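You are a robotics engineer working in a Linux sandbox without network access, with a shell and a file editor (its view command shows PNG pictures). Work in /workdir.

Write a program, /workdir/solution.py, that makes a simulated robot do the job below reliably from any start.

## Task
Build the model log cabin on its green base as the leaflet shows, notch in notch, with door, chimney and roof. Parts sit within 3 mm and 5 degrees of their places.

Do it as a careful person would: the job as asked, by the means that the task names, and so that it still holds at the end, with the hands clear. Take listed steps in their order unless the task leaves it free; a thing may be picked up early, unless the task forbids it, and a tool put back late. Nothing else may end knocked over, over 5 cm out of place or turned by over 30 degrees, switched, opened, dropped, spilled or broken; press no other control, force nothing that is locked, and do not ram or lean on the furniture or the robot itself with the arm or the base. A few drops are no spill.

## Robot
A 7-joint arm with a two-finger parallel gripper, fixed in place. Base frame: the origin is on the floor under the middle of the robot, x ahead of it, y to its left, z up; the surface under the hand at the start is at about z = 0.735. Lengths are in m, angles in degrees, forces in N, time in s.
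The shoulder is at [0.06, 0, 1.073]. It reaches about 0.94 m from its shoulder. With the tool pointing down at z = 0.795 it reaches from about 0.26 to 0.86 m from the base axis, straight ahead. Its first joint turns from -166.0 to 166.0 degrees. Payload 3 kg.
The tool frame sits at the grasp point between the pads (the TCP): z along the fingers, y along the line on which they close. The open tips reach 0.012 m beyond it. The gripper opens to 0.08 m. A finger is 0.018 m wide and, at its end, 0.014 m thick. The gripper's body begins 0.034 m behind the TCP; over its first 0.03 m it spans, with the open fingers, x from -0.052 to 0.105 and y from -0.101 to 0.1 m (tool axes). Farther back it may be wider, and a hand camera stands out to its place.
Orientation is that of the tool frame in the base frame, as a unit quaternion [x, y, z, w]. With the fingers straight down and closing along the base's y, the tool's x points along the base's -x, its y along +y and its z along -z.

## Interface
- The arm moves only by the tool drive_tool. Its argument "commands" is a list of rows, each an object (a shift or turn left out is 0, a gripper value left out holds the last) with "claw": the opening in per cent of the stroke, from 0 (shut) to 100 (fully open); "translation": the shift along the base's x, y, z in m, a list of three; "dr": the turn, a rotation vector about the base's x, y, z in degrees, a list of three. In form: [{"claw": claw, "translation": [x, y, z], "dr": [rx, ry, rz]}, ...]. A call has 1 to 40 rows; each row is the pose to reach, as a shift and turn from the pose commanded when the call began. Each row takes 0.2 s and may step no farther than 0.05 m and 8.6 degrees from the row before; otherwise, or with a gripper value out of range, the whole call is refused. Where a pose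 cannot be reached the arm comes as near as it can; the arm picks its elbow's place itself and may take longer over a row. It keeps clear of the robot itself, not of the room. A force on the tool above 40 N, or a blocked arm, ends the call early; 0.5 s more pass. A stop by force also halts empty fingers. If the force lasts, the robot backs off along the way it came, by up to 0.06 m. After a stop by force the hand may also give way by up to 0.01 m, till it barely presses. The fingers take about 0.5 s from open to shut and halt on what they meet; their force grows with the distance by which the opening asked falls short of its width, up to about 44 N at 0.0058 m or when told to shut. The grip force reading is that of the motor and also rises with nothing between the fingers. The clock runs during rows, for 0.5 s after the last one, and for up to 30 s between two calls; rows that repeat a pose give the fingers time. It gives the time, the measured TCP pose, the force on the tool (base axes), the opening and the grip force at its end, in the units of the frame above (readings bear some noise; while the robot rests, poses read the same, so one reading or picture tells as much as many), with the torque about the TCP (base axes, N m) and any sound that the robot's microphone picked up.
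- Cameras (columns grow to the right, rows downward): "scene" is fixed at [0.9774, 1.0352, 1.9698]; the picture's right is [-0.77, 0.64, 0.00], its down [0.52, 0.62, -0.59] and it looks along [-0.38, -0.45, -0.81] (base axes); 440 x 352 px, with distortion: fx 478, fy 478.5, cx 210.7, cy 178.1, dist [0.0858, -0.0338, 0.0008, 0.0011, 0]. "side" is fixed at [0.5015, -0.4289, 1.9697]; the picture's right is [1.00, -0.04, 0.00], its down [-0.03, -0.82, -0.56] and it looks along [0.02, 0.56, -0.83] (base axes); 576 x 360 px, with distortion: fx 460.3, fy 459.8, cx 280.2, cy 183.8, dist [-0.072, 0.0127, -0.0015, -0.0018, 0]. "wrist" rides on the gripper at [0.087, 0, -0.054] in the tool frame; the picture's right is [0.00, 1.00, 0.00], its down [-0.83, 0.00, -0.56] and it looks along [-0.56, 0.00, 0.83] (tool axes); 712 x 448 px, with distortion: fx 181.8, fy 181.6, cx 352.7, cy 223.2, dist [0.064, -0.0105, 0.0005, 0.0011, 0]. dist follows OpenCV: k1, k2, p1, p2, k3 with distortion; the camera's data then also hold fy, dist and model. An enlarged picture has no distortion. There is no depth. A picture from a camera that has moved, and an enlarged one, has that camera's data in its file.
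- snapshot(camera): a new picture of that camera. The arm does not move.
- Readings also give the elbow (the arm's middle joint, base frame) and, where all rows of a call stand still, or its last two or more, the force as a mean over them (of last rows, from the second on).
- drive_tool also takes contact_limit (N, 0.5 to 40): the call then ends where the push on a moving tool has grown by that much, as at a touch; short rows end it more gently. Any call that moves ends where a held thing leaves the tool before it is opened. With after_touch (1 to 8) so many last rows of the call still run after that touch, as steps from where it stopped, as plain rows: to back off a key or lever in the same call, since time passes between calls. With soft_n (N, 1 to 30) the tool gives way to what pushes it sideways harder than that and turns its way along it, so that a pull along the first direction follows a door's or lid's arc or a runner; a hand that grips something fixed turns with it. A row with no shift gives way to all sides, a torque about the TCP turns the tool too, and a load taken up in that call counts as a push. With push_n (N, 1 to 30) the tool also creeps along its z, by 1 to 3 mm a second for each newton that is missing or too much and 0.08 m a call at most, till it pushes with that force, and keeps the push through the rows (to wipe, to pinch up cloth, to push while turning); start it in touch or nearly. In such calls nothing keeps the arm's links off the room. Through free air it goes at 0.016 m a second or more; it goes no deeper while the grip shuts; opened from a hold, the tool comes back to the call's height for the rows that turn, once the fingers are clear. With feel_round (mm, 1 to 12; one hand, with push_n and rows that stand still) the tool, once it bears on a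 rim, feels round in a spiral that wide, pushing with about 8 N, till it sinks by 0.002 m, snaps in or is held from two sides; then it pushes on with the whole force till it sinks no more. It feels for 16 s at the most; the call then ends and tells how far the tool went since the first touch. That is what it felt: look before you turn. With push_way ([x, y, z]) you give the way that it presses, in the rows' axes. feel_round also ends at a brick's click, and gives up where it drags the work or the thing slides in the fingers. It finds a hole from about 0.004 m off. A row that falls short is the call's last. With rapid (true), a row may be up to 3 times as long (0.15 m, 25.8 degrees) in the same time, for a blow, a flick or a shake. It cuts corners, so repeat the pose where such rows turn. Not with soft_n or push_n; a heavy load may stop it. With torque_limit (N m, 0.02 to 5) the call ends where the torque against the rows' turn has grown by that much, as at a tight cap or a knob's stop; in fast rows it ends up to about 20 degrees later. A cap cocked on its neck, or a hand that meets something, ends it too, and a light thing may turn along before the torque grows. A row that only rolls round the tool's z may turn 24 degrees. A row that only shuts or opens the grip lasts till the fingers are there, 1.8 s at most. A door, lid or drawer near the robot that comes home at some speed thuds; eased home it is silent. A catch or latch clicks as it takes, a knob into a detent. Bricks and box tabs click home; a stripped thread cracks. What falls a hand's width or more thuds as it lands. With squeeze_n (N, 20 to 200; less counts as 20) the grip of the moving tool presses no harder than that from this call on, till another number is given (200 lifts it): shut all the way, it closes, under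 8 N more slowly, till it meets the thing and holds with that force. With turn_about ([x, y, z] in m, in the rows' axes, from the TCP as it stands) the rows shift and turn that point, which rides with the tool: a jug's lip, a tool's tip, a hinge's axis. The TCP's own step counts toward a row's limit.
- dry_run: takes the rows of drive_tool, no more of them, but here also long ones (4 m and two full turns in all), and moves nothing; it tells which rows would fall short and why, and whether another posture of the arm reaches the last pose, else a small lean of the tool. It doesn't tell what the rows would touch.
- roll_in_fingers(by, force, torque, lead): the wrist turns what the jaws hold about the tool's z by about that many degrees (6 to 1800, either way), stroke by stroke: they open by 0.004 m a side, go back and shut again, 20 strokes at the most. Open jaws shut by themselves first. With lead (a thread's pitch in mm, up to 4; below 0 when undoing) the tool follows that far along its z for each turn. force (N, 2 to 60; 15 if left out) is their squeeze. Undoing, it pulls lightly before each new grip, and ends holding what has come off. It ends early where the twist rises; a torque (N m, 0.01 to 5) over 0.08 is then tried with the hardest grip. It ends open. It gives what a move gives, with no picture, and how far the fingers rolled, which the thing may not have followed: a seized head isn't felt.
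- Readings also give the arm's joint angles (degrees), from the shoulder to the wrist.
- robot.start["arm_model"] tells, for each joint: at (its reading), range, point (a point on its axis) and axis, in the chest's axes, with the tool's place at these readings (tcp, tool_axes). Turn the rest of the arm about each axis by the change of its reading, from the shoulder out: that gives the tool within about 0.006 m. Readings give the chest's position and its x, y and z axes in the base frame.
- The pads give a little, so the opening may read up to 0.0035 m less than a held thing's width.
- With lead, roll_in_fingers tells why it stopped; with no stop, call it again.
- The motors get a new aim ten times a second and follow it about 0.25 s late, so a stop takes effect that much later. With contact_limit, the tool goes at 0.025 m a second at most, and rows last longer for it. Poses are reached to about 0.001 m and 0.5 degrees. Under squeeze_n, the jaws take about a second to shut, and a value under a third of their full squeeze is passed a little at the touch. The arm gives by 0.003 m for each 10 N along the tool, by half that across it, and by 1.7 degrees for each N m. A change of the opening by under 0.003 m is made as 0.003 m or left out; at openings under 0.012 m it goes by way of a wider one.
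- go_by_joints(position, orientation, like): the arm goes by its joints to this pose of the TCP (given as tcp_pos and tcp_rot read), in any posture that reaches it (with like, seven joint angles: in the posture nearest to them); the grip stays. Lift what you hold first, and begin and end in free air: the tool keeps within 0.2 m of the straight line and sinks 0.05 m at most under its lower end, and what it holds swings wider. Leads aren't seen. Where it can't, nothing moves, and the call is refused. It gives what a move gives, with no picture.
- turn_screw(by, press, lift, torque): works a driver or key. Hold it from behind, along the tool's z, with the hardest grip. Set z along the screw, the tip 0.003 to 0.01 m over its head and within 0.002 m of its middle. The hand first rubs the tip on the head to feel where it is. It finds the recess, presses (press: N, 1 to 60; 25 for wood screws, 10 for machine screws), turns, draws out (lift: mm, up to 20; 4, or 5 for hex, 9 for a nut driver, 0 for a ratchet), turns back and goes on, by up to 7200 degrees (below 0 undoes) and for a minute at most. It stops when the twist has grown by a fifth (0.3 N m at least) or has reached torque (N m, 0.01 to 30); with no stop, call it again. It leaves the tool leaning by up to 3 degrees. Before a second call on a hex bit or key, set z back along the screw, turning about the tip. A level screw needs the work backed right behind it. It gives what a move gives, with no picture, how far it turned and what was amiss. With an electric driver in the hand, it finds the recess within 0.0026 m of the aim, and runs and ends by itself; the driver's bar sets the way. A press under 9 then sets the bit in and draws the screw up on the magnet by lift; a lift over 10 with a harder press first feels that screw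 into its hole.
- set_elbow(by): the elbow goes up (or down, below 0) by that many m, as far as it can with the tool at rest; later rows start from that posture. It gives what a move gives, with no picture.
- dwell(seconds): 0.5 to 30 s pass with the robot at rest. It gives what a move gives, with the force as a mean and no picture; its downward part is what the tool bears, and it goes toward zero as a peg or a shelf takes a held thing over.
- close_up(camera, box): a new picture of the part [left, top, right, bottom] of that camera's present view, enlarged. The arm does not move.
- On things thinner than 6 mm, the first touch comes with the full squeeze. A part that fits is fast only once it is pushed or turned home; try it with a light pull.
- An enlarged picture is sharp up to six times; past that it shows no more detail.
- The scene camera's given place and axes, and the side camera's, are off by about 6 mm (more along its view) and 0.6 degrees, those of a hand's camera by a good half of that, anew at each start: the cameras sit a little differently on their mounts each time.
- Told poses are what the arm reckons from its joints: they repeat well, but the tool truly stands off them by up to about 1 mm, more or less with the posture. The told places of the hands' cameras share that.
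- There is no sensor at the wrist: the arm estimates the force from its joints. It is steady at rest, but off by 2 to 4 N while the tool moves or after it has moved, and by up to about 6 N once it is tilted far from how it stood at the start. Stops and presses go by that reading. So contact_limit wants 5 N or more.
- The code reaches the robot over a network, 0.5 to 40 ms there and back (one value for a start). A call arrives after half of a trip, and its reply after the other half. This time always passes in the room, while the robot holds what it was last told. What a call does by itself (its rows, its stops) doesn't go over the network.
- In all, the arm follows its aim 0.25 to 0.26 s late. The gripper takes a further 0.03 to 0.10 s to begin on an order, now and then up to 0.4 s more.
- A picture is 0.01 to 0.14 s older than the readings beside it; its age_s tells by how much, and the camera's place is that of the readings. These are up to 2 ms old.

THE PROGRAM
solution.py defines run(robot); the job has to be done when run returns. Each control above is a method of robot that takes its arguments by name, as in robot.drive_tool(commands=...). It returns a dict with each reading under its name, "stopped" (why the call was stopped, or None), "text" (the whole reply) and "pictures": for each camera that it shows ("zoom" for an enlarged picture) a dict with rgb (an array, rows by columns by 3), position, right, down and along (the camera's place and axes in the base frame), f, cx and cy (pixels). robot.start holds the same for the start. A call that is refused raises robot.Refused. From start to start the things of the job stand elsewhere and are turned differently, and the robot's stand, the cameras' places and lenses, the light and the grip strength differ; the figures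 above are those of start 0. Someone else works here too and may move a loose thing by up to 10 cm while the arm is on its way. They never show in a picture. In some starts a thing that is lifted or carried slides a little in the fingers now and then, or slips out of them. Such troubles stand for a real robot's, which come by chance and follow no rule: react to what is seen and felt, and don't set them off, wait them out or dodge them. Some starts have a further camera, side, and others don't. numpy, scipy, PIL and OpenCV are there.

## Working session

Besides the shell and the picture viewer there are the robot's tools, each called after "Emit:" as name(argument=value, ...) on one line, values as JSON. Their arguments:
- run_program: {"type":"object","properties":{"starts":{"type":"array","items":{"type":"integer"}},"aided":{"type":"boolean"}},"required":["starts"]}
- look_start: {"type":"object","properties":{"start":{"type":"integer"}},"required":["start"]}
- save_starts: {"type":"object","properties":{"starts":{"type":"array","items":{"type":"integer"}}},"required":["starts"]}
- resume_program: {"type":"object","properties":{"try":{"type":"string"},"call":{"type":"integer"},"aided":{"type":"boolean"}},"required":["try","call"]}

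Start 0 reads:
t: 0.0
tcp_pos: [0.3699, 0.3011, 1.0206]
tcp_rot: [0.0, 1.0, 0.0, 0.0]
contact_force: [-0.2, 0.1, -0.2]
moment: [0.0, -0.01, -0.01]
finger_gap: 0.0802
grasp_force: 0.0
joint angles: [43.8, -16.2, 0.3, 144.3, 0.1, 51.9, 44.0]
elbow: [0.053, -0.0062, 1.399]
chest position: [0.0, 0.0002, 1.0729]
chest axes: [[1.0, 0.0002, 0.0], [-0.0002, 1.0, 0.0], [0.0, 0.0, 1.0]]
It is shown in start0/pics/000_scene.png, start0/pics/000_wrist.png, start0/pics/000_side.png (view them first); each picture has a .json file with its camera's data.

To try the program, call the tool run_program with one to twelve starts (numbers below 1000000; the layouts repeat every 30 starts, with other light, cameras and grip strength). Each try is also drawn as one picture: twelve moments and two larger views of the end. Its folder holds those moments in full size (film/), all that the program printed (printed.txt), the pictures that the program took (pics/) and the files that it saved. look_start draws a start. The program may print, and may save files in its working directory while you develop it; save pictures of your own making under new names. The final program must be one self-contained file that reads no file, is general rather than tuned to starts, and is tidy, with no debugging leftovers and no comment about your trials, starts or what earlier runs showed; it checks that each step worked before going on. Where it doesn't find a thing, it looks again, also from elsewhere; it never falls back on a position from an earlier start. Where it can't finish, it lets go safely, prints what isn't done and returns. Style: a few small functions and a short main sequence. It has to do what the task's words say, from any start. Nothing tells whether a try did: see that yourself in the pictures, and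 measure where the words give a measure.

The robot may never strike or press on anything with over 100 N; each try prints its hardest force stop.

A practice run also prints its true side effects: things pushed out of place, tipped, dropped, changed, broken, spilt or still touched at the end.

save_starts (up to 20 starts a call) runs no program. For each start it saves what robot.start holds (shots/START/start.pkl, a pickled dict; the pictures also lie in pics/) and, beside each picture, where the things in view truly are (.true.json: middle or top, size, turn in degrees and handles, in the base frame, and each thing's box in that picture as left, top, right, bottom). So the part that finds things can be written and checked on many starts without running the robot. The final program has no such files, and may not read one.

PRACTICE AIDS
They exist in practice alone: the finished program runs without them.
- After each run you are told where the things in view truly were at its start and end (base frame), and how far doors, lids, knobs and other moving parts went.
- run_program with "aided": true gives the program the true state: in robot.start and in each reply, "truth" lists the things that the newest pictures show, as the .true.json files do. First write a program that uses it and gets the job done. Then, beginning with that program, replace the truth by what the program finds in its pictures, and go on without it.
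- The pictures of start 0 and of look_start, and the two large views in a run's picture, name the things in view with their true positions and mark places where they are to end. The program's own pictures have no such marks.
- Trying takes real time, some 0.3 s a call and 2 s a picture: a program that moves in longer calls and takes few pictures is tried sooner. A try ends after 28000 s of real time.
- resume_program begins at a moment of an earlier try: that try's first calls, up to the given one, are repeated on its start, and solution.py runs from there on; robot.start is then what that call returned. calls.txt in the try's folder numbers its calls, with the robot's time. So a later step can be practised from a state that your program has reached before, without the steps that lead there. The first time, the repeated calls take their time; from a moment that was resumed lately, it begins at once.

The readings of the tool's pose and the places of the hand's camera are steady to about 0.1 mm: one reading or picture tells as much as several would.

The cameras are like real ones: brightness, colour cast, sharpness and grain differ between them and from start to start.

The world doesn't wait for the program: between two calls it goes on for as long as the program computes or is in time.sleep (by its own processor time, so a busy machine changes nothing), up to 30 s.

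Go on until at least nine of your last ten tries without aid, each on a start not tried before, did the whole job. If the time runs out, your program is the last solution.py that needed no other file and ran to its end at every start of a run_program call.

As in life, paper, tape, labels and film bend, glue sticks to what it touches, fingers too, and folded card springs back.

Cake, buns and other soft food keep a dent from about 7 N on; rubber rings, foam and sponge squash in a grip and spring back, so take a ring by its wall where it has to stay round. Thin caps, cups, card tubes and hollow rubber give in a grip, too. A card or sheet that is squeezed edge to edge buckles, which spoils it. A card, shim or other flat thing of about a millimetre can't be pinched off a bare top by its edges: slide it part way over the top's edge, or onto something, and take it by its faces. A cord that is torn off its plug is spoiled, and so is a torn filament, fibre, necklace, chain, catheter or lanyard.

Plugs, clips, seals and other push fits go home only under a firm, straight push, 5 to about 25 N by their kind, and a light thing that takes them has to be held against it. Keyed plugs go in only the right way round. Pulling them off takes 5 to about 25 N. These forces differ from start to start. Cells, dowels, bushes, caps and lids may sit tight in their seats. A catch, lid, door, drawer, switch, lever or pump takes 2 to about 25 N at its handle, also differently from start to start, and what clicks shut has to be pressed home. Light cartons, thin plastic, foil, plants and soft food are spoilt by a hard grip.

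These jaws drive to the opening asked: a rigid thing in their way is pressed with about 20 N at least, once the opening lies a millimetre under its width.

```bash
cd /workdir && ls -laR . | head -50 && cat start0/pics/*.json; nproc; free -g; python3 -c "import cv2, numpy, scipy, PIL; print(cv2.__version__, numpy.__version__, scipy.__version__, PIL.__version__)"
```

```text
.:
total 16
drwxr-xr-x  4 agent agent 4096 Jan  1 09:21 .
drwxr-xr-x 22 root  root  4096 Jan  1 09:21 ..
drwxr-xr-x  2 agent agent 4096 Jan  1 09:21 pics
drwxr-xr-x  3 agent agent 4096 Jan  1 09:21 start0

./pics:
total 8
drwxr-xr-x 2 agent agent 4096 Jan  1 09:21 .
drwxr-xr-x 4 agent agent 4096 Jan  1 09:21 ..

./start0:
total 12
drwxr-xr-x 3 agent agent 4096 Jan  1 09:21 .
drwxr-xr-x 4 agent agent 4096 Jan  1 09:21 ..
drwxr-xr-x 2 agent agent 4096 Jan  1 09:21 pics

./start0/pics:
total 1188
drwxr-xr-x 2 agent agent   4096 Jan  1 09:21 .
drwxr-xr-x 3 agent agent   4096 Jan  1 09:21 ..
-rw-r--r-- 1 agent agent    276 Jan  1  1970 000_scene.json
-rw-r--r-- 1 agent agent 261332 Jan  1  1970 000_scene.png
-rw-r--r-- 1 agent agent    278 Jan  1  1970 000_side.json
-rw-r--r-- 1 agent agent 361418 Jan  1  1970 000_side.png
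-rw-r--r-- 1 agent agent    269 Jan  1  1970 000_wrist.json
-rw-r--r-- 1 agent agent 566192 Jan  1  1970 000_wrist.png
{"position": [0.9774, 1.0352, 1.9698], "right": [-0.7653, 0.6437, 0.0], "down": [0.5195, 0.6177, -0.5904], "along": [-0.3801, -0.4518, -0.8071], "f": 478.0, "cx": 210.7, "cy": 178.1, "fy": 478.5, "dist": [0.0858, -0.0338, 0.0008, 0.0011, 0], "model": "radial", "age_s": 0.101}{"position": [0.5015, -0.4289, 1.9697], "right": [0.9992, -0.0403, 0.0], "down": [-0.0333, -0.8245, -0.5649], "along": [0.0228, 0.5644, -0.8252], "f": 460.3, "cx": 280.2, "cy": 183.8, "fy": 459.8, "dist": [-0.072, 0.0127, -0.0015, -0.0018, 0], "model": "radial", "age_s": 0.118}{"position": [0.2835, 0.3006, 1.0734], "right": [0.0008, 1.0, 0.0005], "down": [0.8265, -0.0009, 0.5631], "along": [0.5631, 0.0, -0.8265], "f": 181.8, "cx": 352.7, "cy": 223.2, "fy": 181.6, "dist": [0.064, -0.0105, 0.0005, 0.0011, 0], "model": "radial", "age_s": 0.042}2
               total        used        free      shared  buff/cache   available
Mem:               3           0           3           0           0           3
Swap:              0           0           0
4.12.0 2.3.5 1.16.1 12.3.0
```

View /workdir/start0/pics/000_scene.png

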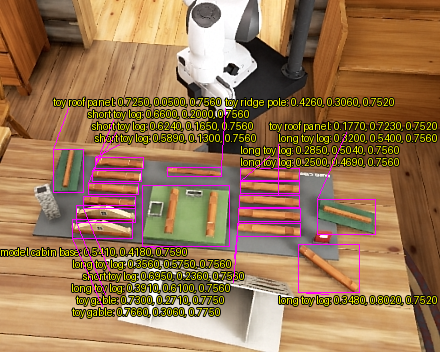

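View /workdir/start0/pics/000_wrist.png

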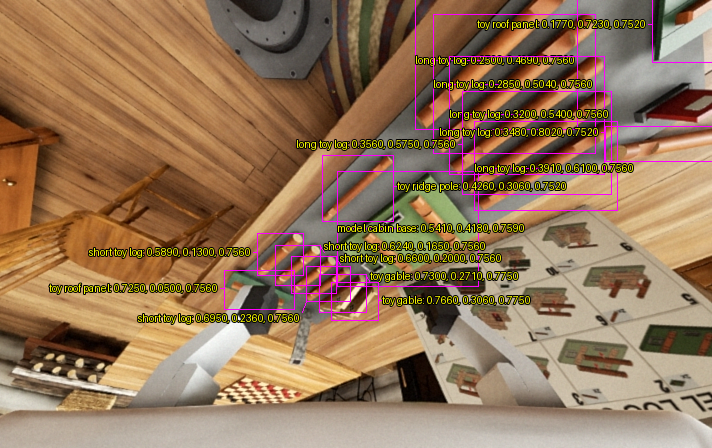

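View /workdir/start0/pics/000_side.png

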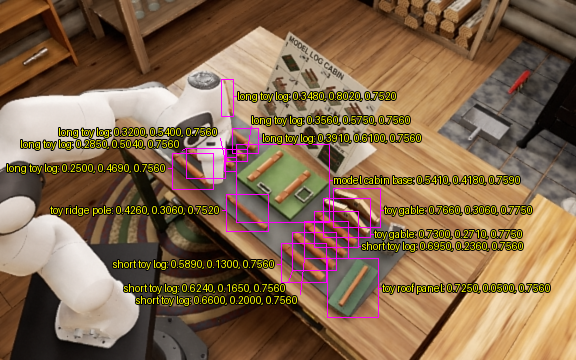

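Emit:
save_starts(starts=[0,1,2,3,4,5,6,7,8,9,10,11,12,13,14,15,16,17,18,19])

```text
shots/0: start.pkl, pics/000_scene.true.json, pics/000_wrist.true.json, pics/000_side.true.json
shots/1: start.pkl, pics/000_scene.true.json, pics/000_wrist.true.json, pics/000_side.true.json
shots/2: start.pkl, pics/000_scene.true.json, pics/000_wrist.true.json, pics/000_side.true.json
shots/3: start.pkl, pics/000_scene.true.json, pics/000_wrist.true.json, pics/000_side.true.json
shots/4: start.pkl, pics/000_scene.true.json, pics/000_wrist.true.json, pics/000_side.true.json
shots/5: start.pkl, pics/000_scene.true.json, pics/000_wrist.true.json, pics/000_side.true.json
shots/6: start.pkl, pics/000_scene.true.json, pics/000_wrist.true.json, pics/000_side.true.json
shots/7: start.pkl, pics/000_scene.true.json, pics/000_wrist.true.json, pics/000_side.true.json
shots/8: start.pkl, pics/000_scene.true.json, pics/000_wrist.true.json, pics/000_side.true.json
shots/9: start.pkl, pics/000_scene.true.json, pics/000_wrist.true.json, pics/000_side.true.json
shots/10: start.pkl, pics/000_scene.true.json, pics/000_wrist.true.json, pics/000_side.true.json
shots/11: start.pkl, pics/000_scene.true.json, pics/000_wrist.true.json, pics/000_side.true.json
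shots/12: start.pkl, pics/000_scene.true.json, pics/000_wrist.true.json, pics/000_side.true.json
shots/13: start.pkl, pics/000_scene.true.json, pics/000_wrist.true.json, pics/000_side.true.json
shots/14: start.pkl, pics/000_scene.true.json, pics/000_wrist.true.json, pics/000_side.true.json
shots/15: start.pkl, pics/000_scene.true.json, pics/000_wrist.true.json, pics/000_side.true.json
shots/16: start.pkl, pics/000_scene.true.json, pics/000_wrist.true.json, pics/000_side.true.json
shots/17: start.pkl, pics/000_scene.true.json, pics/000_wrist.true.json, pics/000_side.true.json
shots/18: start.pkl, pics/000_scene.true.json, pics/000_wrist.true.json, pics/000_side.true.json
shots/19: start.pkl, pics/000_scene.true.json, pics/000_wrist.true.json, pics/000_side.true.json
```

Emit:
save_starts(starts=[20,21,22,23,24,25,26,27,28,29])

```text
shots/20: start.pkl, pics/000_scene.true.json, pics/000_wrist.true.json, pics/000_side.true.json
shots/21: start.pkl, pics/000_scene.true.json, pics/000_wrist.true.json, pics/000_side.true.json
shots/22: start.pkl, pics/000_scene.true.json, pics/000_wrist.true.json, pics/000_side.true.json
shots/23: start.pkl, pics/000_scene.true.json, pics/000_wrist.true.json, pics/000_side.true.json
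shots/24: start.pkl, pics/000_scene.true.json, pics/000_wrist.true.json, pics/000_side.true.json
shots/25: start.pkl, pics/000_scene.true.json, pics/000_wrist.true.json, pics/000_side.true.json
shots/26: start.pkl, pics/000_scene.true.json, pics/000_wrist.true.json, pics/000_side.true.json
shots/27: start.pkl, pics/000_scene.true.json, pics/000_wrist.true.json, pics/000_side.true.json
shots/28: start.pkl, pics/000_scene.true.json, pics/000_wrist.true.json, pics/000_side.true.json
shots/29: start.pkl, pics/000_scene.true.json, pics/000_wrist.true.json, pics/000_side.true.json
```

```bash
cd /workdir && ls shots/0 shots/0/pics && cat shots/0/pics/000_scene.true.json && python3 -c "
import pickle
d=pickle.load(open('shots/0/start.pkl','rb'))
for k,v in d.items():
    if k=='pictures':
        for c,p in v.items():
            print(c,{a:(b if a!='rgb' else b.shape) for a,b in p.items()})
    else: print(k,':',v)
"
```

```text
shots/0:
pics
start.pkl

shots/0/pics:
000_scene.json
000_scene.png
000_scene.true.json
000_side.json
000_side.png
000_side.true.json
000_wrist.json
000_wrist.png
000_wrist.true.json
{"time_s": 0.0, "things": [{"name": "model cabin base", "centre": [0.541, 0.418, 0.759], "size": [0.237, 0.184, 0.03], "yaw": -45.0, "tilt": 0, "foot_top_z": [0.744, 0.774], "box": [142, 185, 229, 246]}, {"name": "long toy log", "centre": [0.25, 0.469, 0.756], "size": [0.18, 0.023, 0.023], "yaw": -45.0, "tilt": 0, "foot_top_z": [0.744, 0.767], "box": [240, 168, 299, 180]}, {"name": "long toy log", "centre": [0.285, 0.504, 0.756], "size": [0.18, 0.023, 0.023], "yaw": -45.0, "tilt": 0, "foot_top_z": [0.744, 0.767], "box": [240, 181, 299, 193]}, {"name": "short toy log", "centre": [0.589, 0.13, 0.756], "size": [0.15, 0.023, 0.023], "yaw": -45.0, "tilt": 0, "foot_top_z": [0.744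, 0.767], "box": [95, 157, 143, 168]}, {"name": "short toy log", "centre": [0.624, 0.165, 0.756], "size": [0.15, 0.023, 0.023], "yaw": -45.0, "tilt": 0, "foot_top_z": [0.744, 0.767], "box": [92, 170, 141, 181]}, {"name": "long toy log", "centre": [0.32, 0.54, 0.756], "size": [0.18, 0.023, 0.023], "yaw": -45.0, "tilt": 0, "foot_top_z": [0.744, 0.767], "box": [239, 195, 299, 207]}, {"name": "long toy log", "centre": [0.356, 0.575, 0.756], "size": [0.18, 0.023, 0.023], "yaw": -45.0, "tilt": 0, "foot_top_z": [0.744, 0.767], "box": [238, 208, 300, 221]}, {"name": "short toy log", "centre": [0.66, 0.2, 0.756], "size": [0.15, 0.023, 0.023], "yaw": -45.0, "tilt": 0, "foot_top_z": [0.744, 0.767], "box": [88, 183, 138, 194]}, {"name": "short toy log", "centre": [0.695, 0.236, 0.756], "size": [0.15, 0.023, 0.023], "yaw": -45.0, "tilt": 0, "foot_top_z": [0.744, 0.767], "box": [83, 196, 135, 208]}, {"name": "long toy log", "centre": [0.391, 0.61, 0.756], "size": [0.18, 0.023, 0.023], "yaw": -45.0, "tilt": 0, "foot_top_z": [0.744, 0.767], "box": [237, 223, 300, 236]}, {"name": "long toy log", "centre": [0.348, 0.802, 0.752], "size": [0.18, 0.023, 0.023], "yaw": -80.0, "tilt": 3, "foot_top_z": [0.735, 0.768], "box": [298, 244, 359, 292]}, {"name": "toy gable", "centre": [0.73, 0.271, 0.775], "size": [0.166, 0.023, 0.062], "yaw": -45.0, "tilt": 0, "foot_top_z": [0.744, 0.806], "box": [76, 205, 135, 222]}, {"name": "toy roof panel", "centre": [0.177, 0.723, 0.752], "size": [0.165, 0.07, 0.024], "yaw": 125.0, "tilt": 6, "foot_top_z": [0.732, 0.772], "box": [317, 199, 375, 234]}, {"name": "toy gable", "centre": [0.766, 0.306, 0.775], "size": [0.166, 0.023, 0.062], "yaw": -45.0, "tilt": 0, "foot_top_z": [0.744, 0.806], "box": [72, 219, 132, 238]}, {"name": "toy roof panel", "centre": [0.725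, 0.05, 0.756], "size": [0.165, 0.07, 0.024], "yaw": -128.0, "tilt": 0, "foot_top_z": [0.744, 0.768], "box": [53, 149, 83, 192]}, {"name": "toy ridge pole", "centre": [0.426, 0.306, 0.752], "size": [0.17, 0.015, 0.015], "yaw": -45.0, "tilt": 0, "foot_top_z": [0.744, 0.759], "box": [167, 167, 221, 176]}]}stopped : None
text : t: 0.0
tcp_pos: [0.3699, 0.3011, 1.0206]
tcp_rot: [0.0, 1.0, 0.0, 0.0]
contact_force: [-0.2, 0.1, -0.2]
moment: [0.0, -0.01, -0.01]
finger_gap: 0.0802
grasp_force: 0.0
joint angles: [43.8, -16.2, 0.3, 144.3, 0.1, 51.9, 44.0]
elbow: [0.053, -0.0062, 1.399]
chest position: [0.0, 0.0002, 1.0729]
chest axes: [[1.0, 0.0002, 0.0], [-0.0002, 1.0, 0.0], [0.0, 0.0, 1.0]]
t : 0.0
tcp_pos : [0.3699, 0.3011, 1.0206]
tcp_rot : [0.0, 1.0, 0.0, 0.0]
contact_force : [-0.2, 0.1, -0.2]
moment : [0.0, -0.01, -0.01]
finger_gap : 0.0802
grasp_force : 0.0
joint angles : [43.8, -16.2, 0.3, 144.3, 0.1, 51.9, 44.0]
elbow : [0.053, -0.0062, 1.399]
chest position : [0.0, 0.0002, 1.0729]
chest axes : [[1.0, 0.0002, 0.0], [-0.0002, 1.0, 0.0], [0.0, 0.0, 1.0]]
scene {'position': array([0.9774, 1.0352, 1.9698]), 'right': array([-0.7653,  0.6437,  0.    ]), 'down': array([ 0.5195,  0.6177, -0.5904]), 'along': array([-0.3801, -0.4518, -0.8071]), 'f': 478.0, 'cx': 210.7, 'cy': 178.1, 'fy': 478.5, 'dist': array([ 0.0858, -0.0338,  0.0008,  0.0011,  0.    ]), 'model': 'radial', 'age_s': 0.101, 'rgb': (352, 440, 3)}
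wrist {'position': array([0.2835, 0.3006, 1.0734]), 'right': array([8.e-04, 1.e+00, 5.e-04]), 'down': array([ 0.8265, -0.0009,  0.5631]), 'along': array([ 0.5631,  0.    , -0.8265]), 'f': 181.8, 'cx': 352.7, 'cy': 223.2, 'fy': 181.6, 'dist': array([ 0.064 , -0.0105,  0.0005,  0.0011,  0.    ]), 'model': 'radial', 'age_s': 0.042, 'rgb': (448, 712, 3)}
side {'position': array([ 0.5015, -0.4289,  1.9697]), 'right': array([ 0.9992, -0.0403,  0.    ]), 'down': array([-0.0333, -0.8245, -0.5649]), 'along': array([ 0.0228,  0.5644, -0.8252]), 'f': 460.3, 'cx': 280.2, 'cy': 183.8, 'fy': 459.8, 'dist': array([-0.072 ,  0.0127, -0.0015, -0.0018,  0.    ]), 'model': 'radial', 'age_s': 0.118, 'rgb': (360, 576, 3)}
arm_model : {'at': [43.81, -16.24, 0.34, 144.31, 0.12, 51.93, 44.03], 'range': [[-164.0, 164.0], [-99.0, 99.0], [-164.0, 164.0], [6.0, 174.0], [-164.0, 164.0], [-33.0, 179.0], [-209.0, 119.0]], 'point': [[0.06, 0.0, 0.0], [0.06, 0.0, 0.0], [-0.0038, -0.0612, 0.3034], [0.0531, -0.006, 0.3265], [0.3067, 0.2397, 0.1546], [0.3067, 0.2397, 0.1546], [0.37, 0.3009, 0.0476]], 'axis': [[0.0, 0.0, 1.0], [-0.6923, 0.7216, 0.0], [-0.2018, -0.1936, 0.9601], [-0.6964, 0.7177, -0.0017], [0.5657, 0.5474, -0.6167], [-0.6954, 0.7186, 0.0], [-0.0001, -0.0001, -1.0]], 'slides': [False, False, False, False, False, False, False], 'tcp': [0.3699, 0.3009, -0.0524], 'tool_axes': [[-1.0, -0.0006, 0.0001], [-0.0006, 1.0, -0.0001], [-0.0001, -0.0001, -1.0]]}
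```

Emit:
look_start(start=1)

```text
t: 0.0
tcp_pos: [0.3937, 0.2446, 1.0236]
tcp_rot: [0.0, 1.0, 0.0, 0.0]
contact_force: [0.0, -0.3, -0.3]
moment: [0.03, 0.01, -0.01]
finger_gap: 0.0802
grasp_force: 0.0
joint angles: [35.5, -19.8, 0.7, 147.2, 0.3, 52.7, 36.0]
elbow: [0.0348, -0.016, 1.398]
chest position: [-0.0, -0.0, 1.073]
chest axes: [[1.0, 0.0002, 0.0], [-0.0002, 1.0, 0.0], [0.0, 0.0, 1.0]]
pictures: runs/003_start1/pics/000_scene.png, runs/003_start1/pics/000_wrist.png, runs/003_start1/pics/000_side.png
```

```bash
cd /workdir && mkdir -p tmp && python3 -c "
import pickle, cv2, numpy as np
for name in ['scene','side']:
  for b in range(3):
    ims=[]
    for s in range(b*10,b*10+10):
        d=pickle.load(open(f'shots/{s}/start.pkl','rb'))
        im=d['pictures'][name]['rgb'][:,:,::-1].copy()
        im=cv2.resize(im,(500,380))
        cv2.putText(im,str(s),(5,25),0,1,(0,255,255),2)
        ims.append(im)
    ims+= [np.zeros_like(im)]*2
    cv2.imwrite(f'tmp/{name}{b}.png',np.vstack([np.hstack(ims[i*4:i*4+4]) for i in range(3)]))
for s in range(30):
    d=pickle.load(open(f'shots/{s}/start.pkl','rb'))
    print(s,d['tcp_pos'],d['tcp_rot'],d['chest position'],{k:(p['rgb'].shape,p['f'],p['position'].tolist()) for k,p in d['pictures'].items()})
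"
```

```text
0 [0.3699, 0.3011, 1.0206] [0.0, 1.0, 0.0, 0.0] [0.0, 0.0002, 1.0729] {'scene': ((352, 440, 3), 478.0, [0.9774, 1.0352, 1.9698]), 'wrist': ((448, 712, 3), 181.8, [0.2835, 0.3006, 1.0734]), 'side': ((360, 576, 3), 460.3, [0.5015, -0.4289, 1.9697])}
1 [0.3937, 0.2446, 1.0236] [0.0, 1.0, 0.0, 0.0] [-0.0, -0.0, 1.073] {'scene': ((352, 440, 3), 478.0, [0.6532, -0.6816, 1.8893]), 'wrist': ((448, 712, 3), 181.8, [0.307, 0.2447, 1.0769]), 'side': ((360, 576, 3), 436.8, [1.0564, 0.7105, 1.6458])}
2 [0.4748, 0.2898, 1.0905] [-0.001, 1.0, -0.001, 0.0] [0.0001, -0.0, 1.073] {'scene': ((352, 440, 3), 349.4, [-0.2875, 0.8225, 1.6015]), 'wrist': ((448, 712, 3), 181.8, [0.3879, 0.2898, 1.1433]), 'side': ((360, 576, 3), 460.3, [-0.9527, 0.6579, 2.0982])}
3 [0.4302, 0.2258, 1.0364] [0.0, 1.0, 0.002, 0.001] [-0.0002, 0.0, 1.0729] {'scene': ((352, 440, 3), 407.7, [-0.052, -0.4925, 1.6002]), 'wrist': ((448, 712, 3), 181.8, [0.3432, 0.2257, 1.0889]), 'side': ((360, 576, 3), 460.3, [-0.401, -0.9204, 2.1076])}
4 [0.1646, 0.4526, 1.0288] [0.0, 1.0, -0.001, -0.001] [-0.0, -0.0001, 1.0729] {'scene': ((352, 440, 3), 326.5, [0.6369, -0.303, 1.6487]), 'wrist': ((448, 712, 3), 181.8, [0.078, 0.4528, 1.0816]), 'side': ((360, 576, 3), 460.3, [0.7681, -0.8079, 2.1874])}
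5 [0.3528, 0.3333, 1.0578] [-0.001, 1.0, 0.0, 0.001] [0.0002, -0.0, 1.0729] {'scene': ((352, 440, 3), 478.0, [-0.7567, 0.809, 1.5572]), 'wrist': ((448, 712, 3), 181.8, [0.2662, 0.3331, 1.1101]), 'side': ((360, 576, 3), 358.7, [0.7509, -0.338, 1.391])}
6 [0.4634, 0.2335, 1.0333] [-0.001, 1.0, 0.0, 0.0] [0.0001, -0.0002, 1.0729] {'scene': ((352, 440, 3), 478.0, [-0.7078, 0.7808, 1.611]), 'wrist': ((448, 712, 3), 181.8, [0.3768, 0.2338, 1.0863]), 'side': ((360, 576, 3), 460.3, [0.4763, -1.1461, 1.8119])}
7 [0.0786, 0.3676, 1.0767] [0.0, 1.0, 0.0, 0.0] [-0.0001, -0.0001, 1.073] {'scene': ((352, 440, 3), 374.0, [0.3712, -0.2872, 1.7326]), 'wrist': ((448, 712, 3), 181.8, [-0.008, 0.3679, 1.1296]), 'side': ((360, 576, 3), 460.3, [0.3964, -0.7645, 2.3106])}
8 [0.3761, 0.1723, 1.0878] [0.0, 1.0, 0.0, 0.0] [-0.0001, -0.0001, 1.0731] {'scene': ((352, 440, 3), 355.8, [0.3763, -0.5037, 1.4595]), 'wrist': ((448, 712, 3), 181.8, [0.2898, 0.1722, 1.1405]), 'side': ((360, 576, 3), 440.7, [-0.4296, 0.6442, 2.0009])}
9 [0.4557, 0.086, 1.0007] [-0.001, 1.0, 0.0, 0.0] [0.0001, -0.0001, 1.0728] {'scene': ((352, 440, 3), 478.0, [-0.6579, 0.9076, 1.6306]), 'wrist': ((448, 712, 3), 181.8, [0.3691, 0.086, 1.0533]), 'side': ((360, 576, 3), 460.3, [-0.9466, 0.4549, 2.0504])}
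10 [0.4165, 0.2481, 1.0236] [0.0, 1.0, 0.0, 0.0] [0.0001, -0.0001, 1.0731] {'scene': ((352, 440, 3), 478.0, [-0.8196, 0.7686, 2.1702]), 'wrist': ((448, 712, 3), 181.8, [0.3303, 0.2483, 1.0765]), 'side': ((360, 576, 3), 421.5, [-0.3632, 0.6103, 1.5835])}
11 [0.1983, 0.3406, 1.0105] [0.0, 1.0, 0.0, -0.001] [-0.0001, -0.0, 1.0731] {'scene': ((352, 440, 3), 478.0, [0.443, -0.7924, 1.6149]), 'wrist': ((448, 712, 3), 181.8, [0.1119, 0.3406, 1.0631]), 'side': ((360, 576, 3), 460.3, [1.0134, -1.0403, 1.8189])}
12 [0.3893, 0.402, 1.065] [0.001, 1.0, 0.0, 0.0] [-0.0002, -0.0001, 1.0731] {'scene': ((352, 440, 3), 324.8, [0.9024, -0.2336, 1.5434]), 'wrist': ((448, 712, 3), 181.8, [0.3026, 0.4019, 1.1177]), 'side': ((360, 576, 3), 460.3, [0.7439, -1.0085, 1.8988])}
13 [0.4927, 0.2215, 1.0417] [0.0, 1.0, 0.0, 0.0] [0.0002, 0.0, 1.0732] {'scene': ((352, 440, 3), 478.0, [-0.6311, 0.6598, 1.8057]), 'wrist': ((448, 712, 3), 181.8, [0.4064, 0.2215, 1.0944]), 'side': ((360, 576, 3), 460.3, [-1.0225, 0.1863, 1.9603])}
14 [0.4785, 0.2539, 1.0415] [0.001, 1.0, 0.0, 0.0] [-0.0001, 0.0001, 1.073] {'scene': ((352, 440, 3), 382.9, [-0.2023, 0.5441, 1.6982]), 'wrist': ((448, 712, 3), 181.8, [0.3917, 0.2541, 1.0942]), 'side': ((360, 576, 3), 386.9, [1.1366, 0.3452, 1.6986])}
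15 [0.4302, -0.1117, 1.0521] [0.001, 1.0, 0.001, 0.0] [0.0, -0.0001, 1.0731] {'scene': ((352, 440, 3), 410.2, [0.7565, -0.41, 2.0285]), 'wrist': ((448, 712, 3), 181.8, [0.3434, -0.1119, 1.1049]), 'side': ((360, 576, 3), 460.3, [0.9189, -0.7671, 1.5731])}
16 [0.4503, -0.3174, 1.0046] [0.0, 1.0, 0.0, 0.0] [-0.0001, -0.0001, 1.0732] {'scene': ((352, 440, 3), 378.0, [0.0304, 0.3787, 1.5614]), 'wrist': ((448, 712, 3), 181.8, [0.3635, -0.3175, 1.0573]), 'side': ((360, 576, 3), 460.3, [-0.0041, 1.0508, 2.0602])}
17 [0.4711, 0.1166, 1.054] [0.0, 1.0, 0.0, 0.0] [-0.0001, 0.0001, 1.0728] {'scene': ((352, 440, 3), 397.8, [0.1372, -0.4294, 1.7174]), 'wrist': ((448, 712, 3), 181.8, [0.3847, 0.1163, 1.1065]), 'side': ((360, 576, 3), 460.3, [-0.1578, -0.9132, 2.225])}
18 [0.1621, 0.4729, 1.0887] [0.0, 1.0, 0.001, 0.0] [0.0001, 0.0, 1.0731] {'scene': ((352, 440, 3), 385.2, [0.484, -0.2912, 1.7192]), 'wrist': ((448, 712, 3), 181.8, [0.0757, 0.4727, 1.1417]), 'side': ((360, 576, 3), 460.3, [0.5089, -1.0103, 2.0611])}
19 [0.456, 0.1117, 1.0567] [0.0, 1.0, 0.0, 0.001] [0.0002, 0.0001, 1.0729] {'scene': ((352, 440, 3), 407.7, [-0.3628, 0.3848, 1.5826]), 'wrist': ((448, 712, 3), 181.8, [0.3698, 0.1115, 1.1091]), 'side': ((360, 576, 3), 460.3, [-0.9382, 0.4346, 2.0611])}
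20 [0.5047, 0.1774, 0.9875] [0.0, 1.0, 0.0, 0.0] [0.0001, -0.0, 1.0729] {'scene': ((352, 440, 3), 348.4, [-0.29, 0.6917, 1.5377]), 'wrist': ((448, 712, 3), 181.8, [0.4179, 0.1774, 1.0404]), 'side': ((360, 576, 3), 460.3, [-1.0239, 0.4179, 1.9063])}
21 [0.378, 0.304, 1.0116] [0.0, 1.0, 0.0, 0.0] [-0.0001, -0.0001, 1.0728] {'scene': ((352, 440, 3), 367.4, [0.4364, -0.5406, 1.4931]), 'wrist': ((448, 712, 3), 181.8, [0.2913, 0.3041, 1.0644]), 'side': ((360, 576, 3), 460.3, [0.4138, -1.1576, 1.9188])}
22 [0.5089, -0.0497, 1.0661] [0.0, 1.0, 0.0, 0.0] [-0.0001, -0.0001, 1.0728] {'scene': ((352, 440, 3), 381.5, [-0.3129, 0.5557, 1.6019]), 'wrist': ((448, 712, 3), 181.8, [0.4225, -0.0498, 1.119]), 'side': ((360, 576, 3), 460.3, [-1.0481, 0.7741, 1.824])}
23 [0.3297, 0.4518, 1.0845] [-0.001, 1.0, 0.001, 0.002] [-0.0, -0.0001, 1.073] {'scene': ((352, 440, 3), 346.7, [0.4913, -0.2764, 1.688]), 'wrist': ((448, 712, 3), 181.8, [0.2429, 0.4515, 1.1373]), 'side': ((360, 576, 3), 460.3, [0.5549, -0.7378, 2.2758])}
24 [0.4386, 0.2079, 1.0109] [0.0, 1.0, 0.0, 0.0] [-0.0001, 0.0, 1.073] {'scene': ((352, 440, 3), 394.6, [-0.0809, 0.7553, 1.4137]), 'wrist': ((448, 712, 3), 181.8, [0.3519, 0.2078, 1.0631]), 'side': ((360, 576, 3), 460.3, [-0.2025, -1.0082, 1.5796])}
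25 [0.361, 0.4281, 1.0582] [0.0, 1.0, 0.0, 0.0] [-0.0001, -0.0, 1.0729] {'scene': ((352, 440, 3), 394.3, [-0.4704, 0.5443, 1.5227]), 'wrist': ((448, 712, 3), 181.8, [0.274, 0.4284, 1.1107]), 'side': ((360, 576, 3), 330.5, [0.5049, -0.3521, 1.5227])}
26 [0.4044, -0.0644, 1.015] [0.0, 1.0, 0.0, 0.0] [0.0001, 0.0001, 1.0729] {'scene': ((352, 440, 3), 478.0, [-0.3842, 0.4519, 2.0313]), 'wrist': ((448, 712, 3), 181.8, [0.3177, -0.0645, 1.0676]), 'side': ((360, 576, 3), 342.9, [0.5626, -0.4012, 1.7563])}
27 [0.4538, 0.0208, 0.991] [-0.001, 1.0, 0.0, 0.0] [0.0, -0.0001, 1.0729] {'scene': ((352, 440, 3), 478.0, [-0.4221, 0.4822, 1.9703]), 'wrist': ((448, 712, 3), 181.8, [0.3673, 0.0208, 1.0441]), 'side': ((360, 576, 3), 386.5, [1.063, 0.4618, 1.6647])}
28 [0.1914, 0.395, 1.018] [0.0, 1.0, 0.0, 0.0] [0.0, -0.0, 1.073] {'scene': ((352, 440, 3), 373.7, [0.5281, -0.2932, 1.6811]), 'wrist': ((448, 712, 3), 181.8, [0.105, 0.3949, 1.0708]), 'side': ((360, 576, 3), 460.3, [0.6577, -0.7585, 2.2548])}
29 [0.4013, 0.0867, 1.07] [0.0, 1.0, 0.0, 0.0] [0.0, -0.0001, 1.073] {'scene': ((352, 440, 3), 346.6, [-0.0008, -0.6413, 1.6791]), 'wrist': ((448, 712, 3), 181.8, [0.315, 0.0868, 1.1227]), 'side': ((360, 576, 3), 418.7, [0.0456, 0.6067, 1.4972])}
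```

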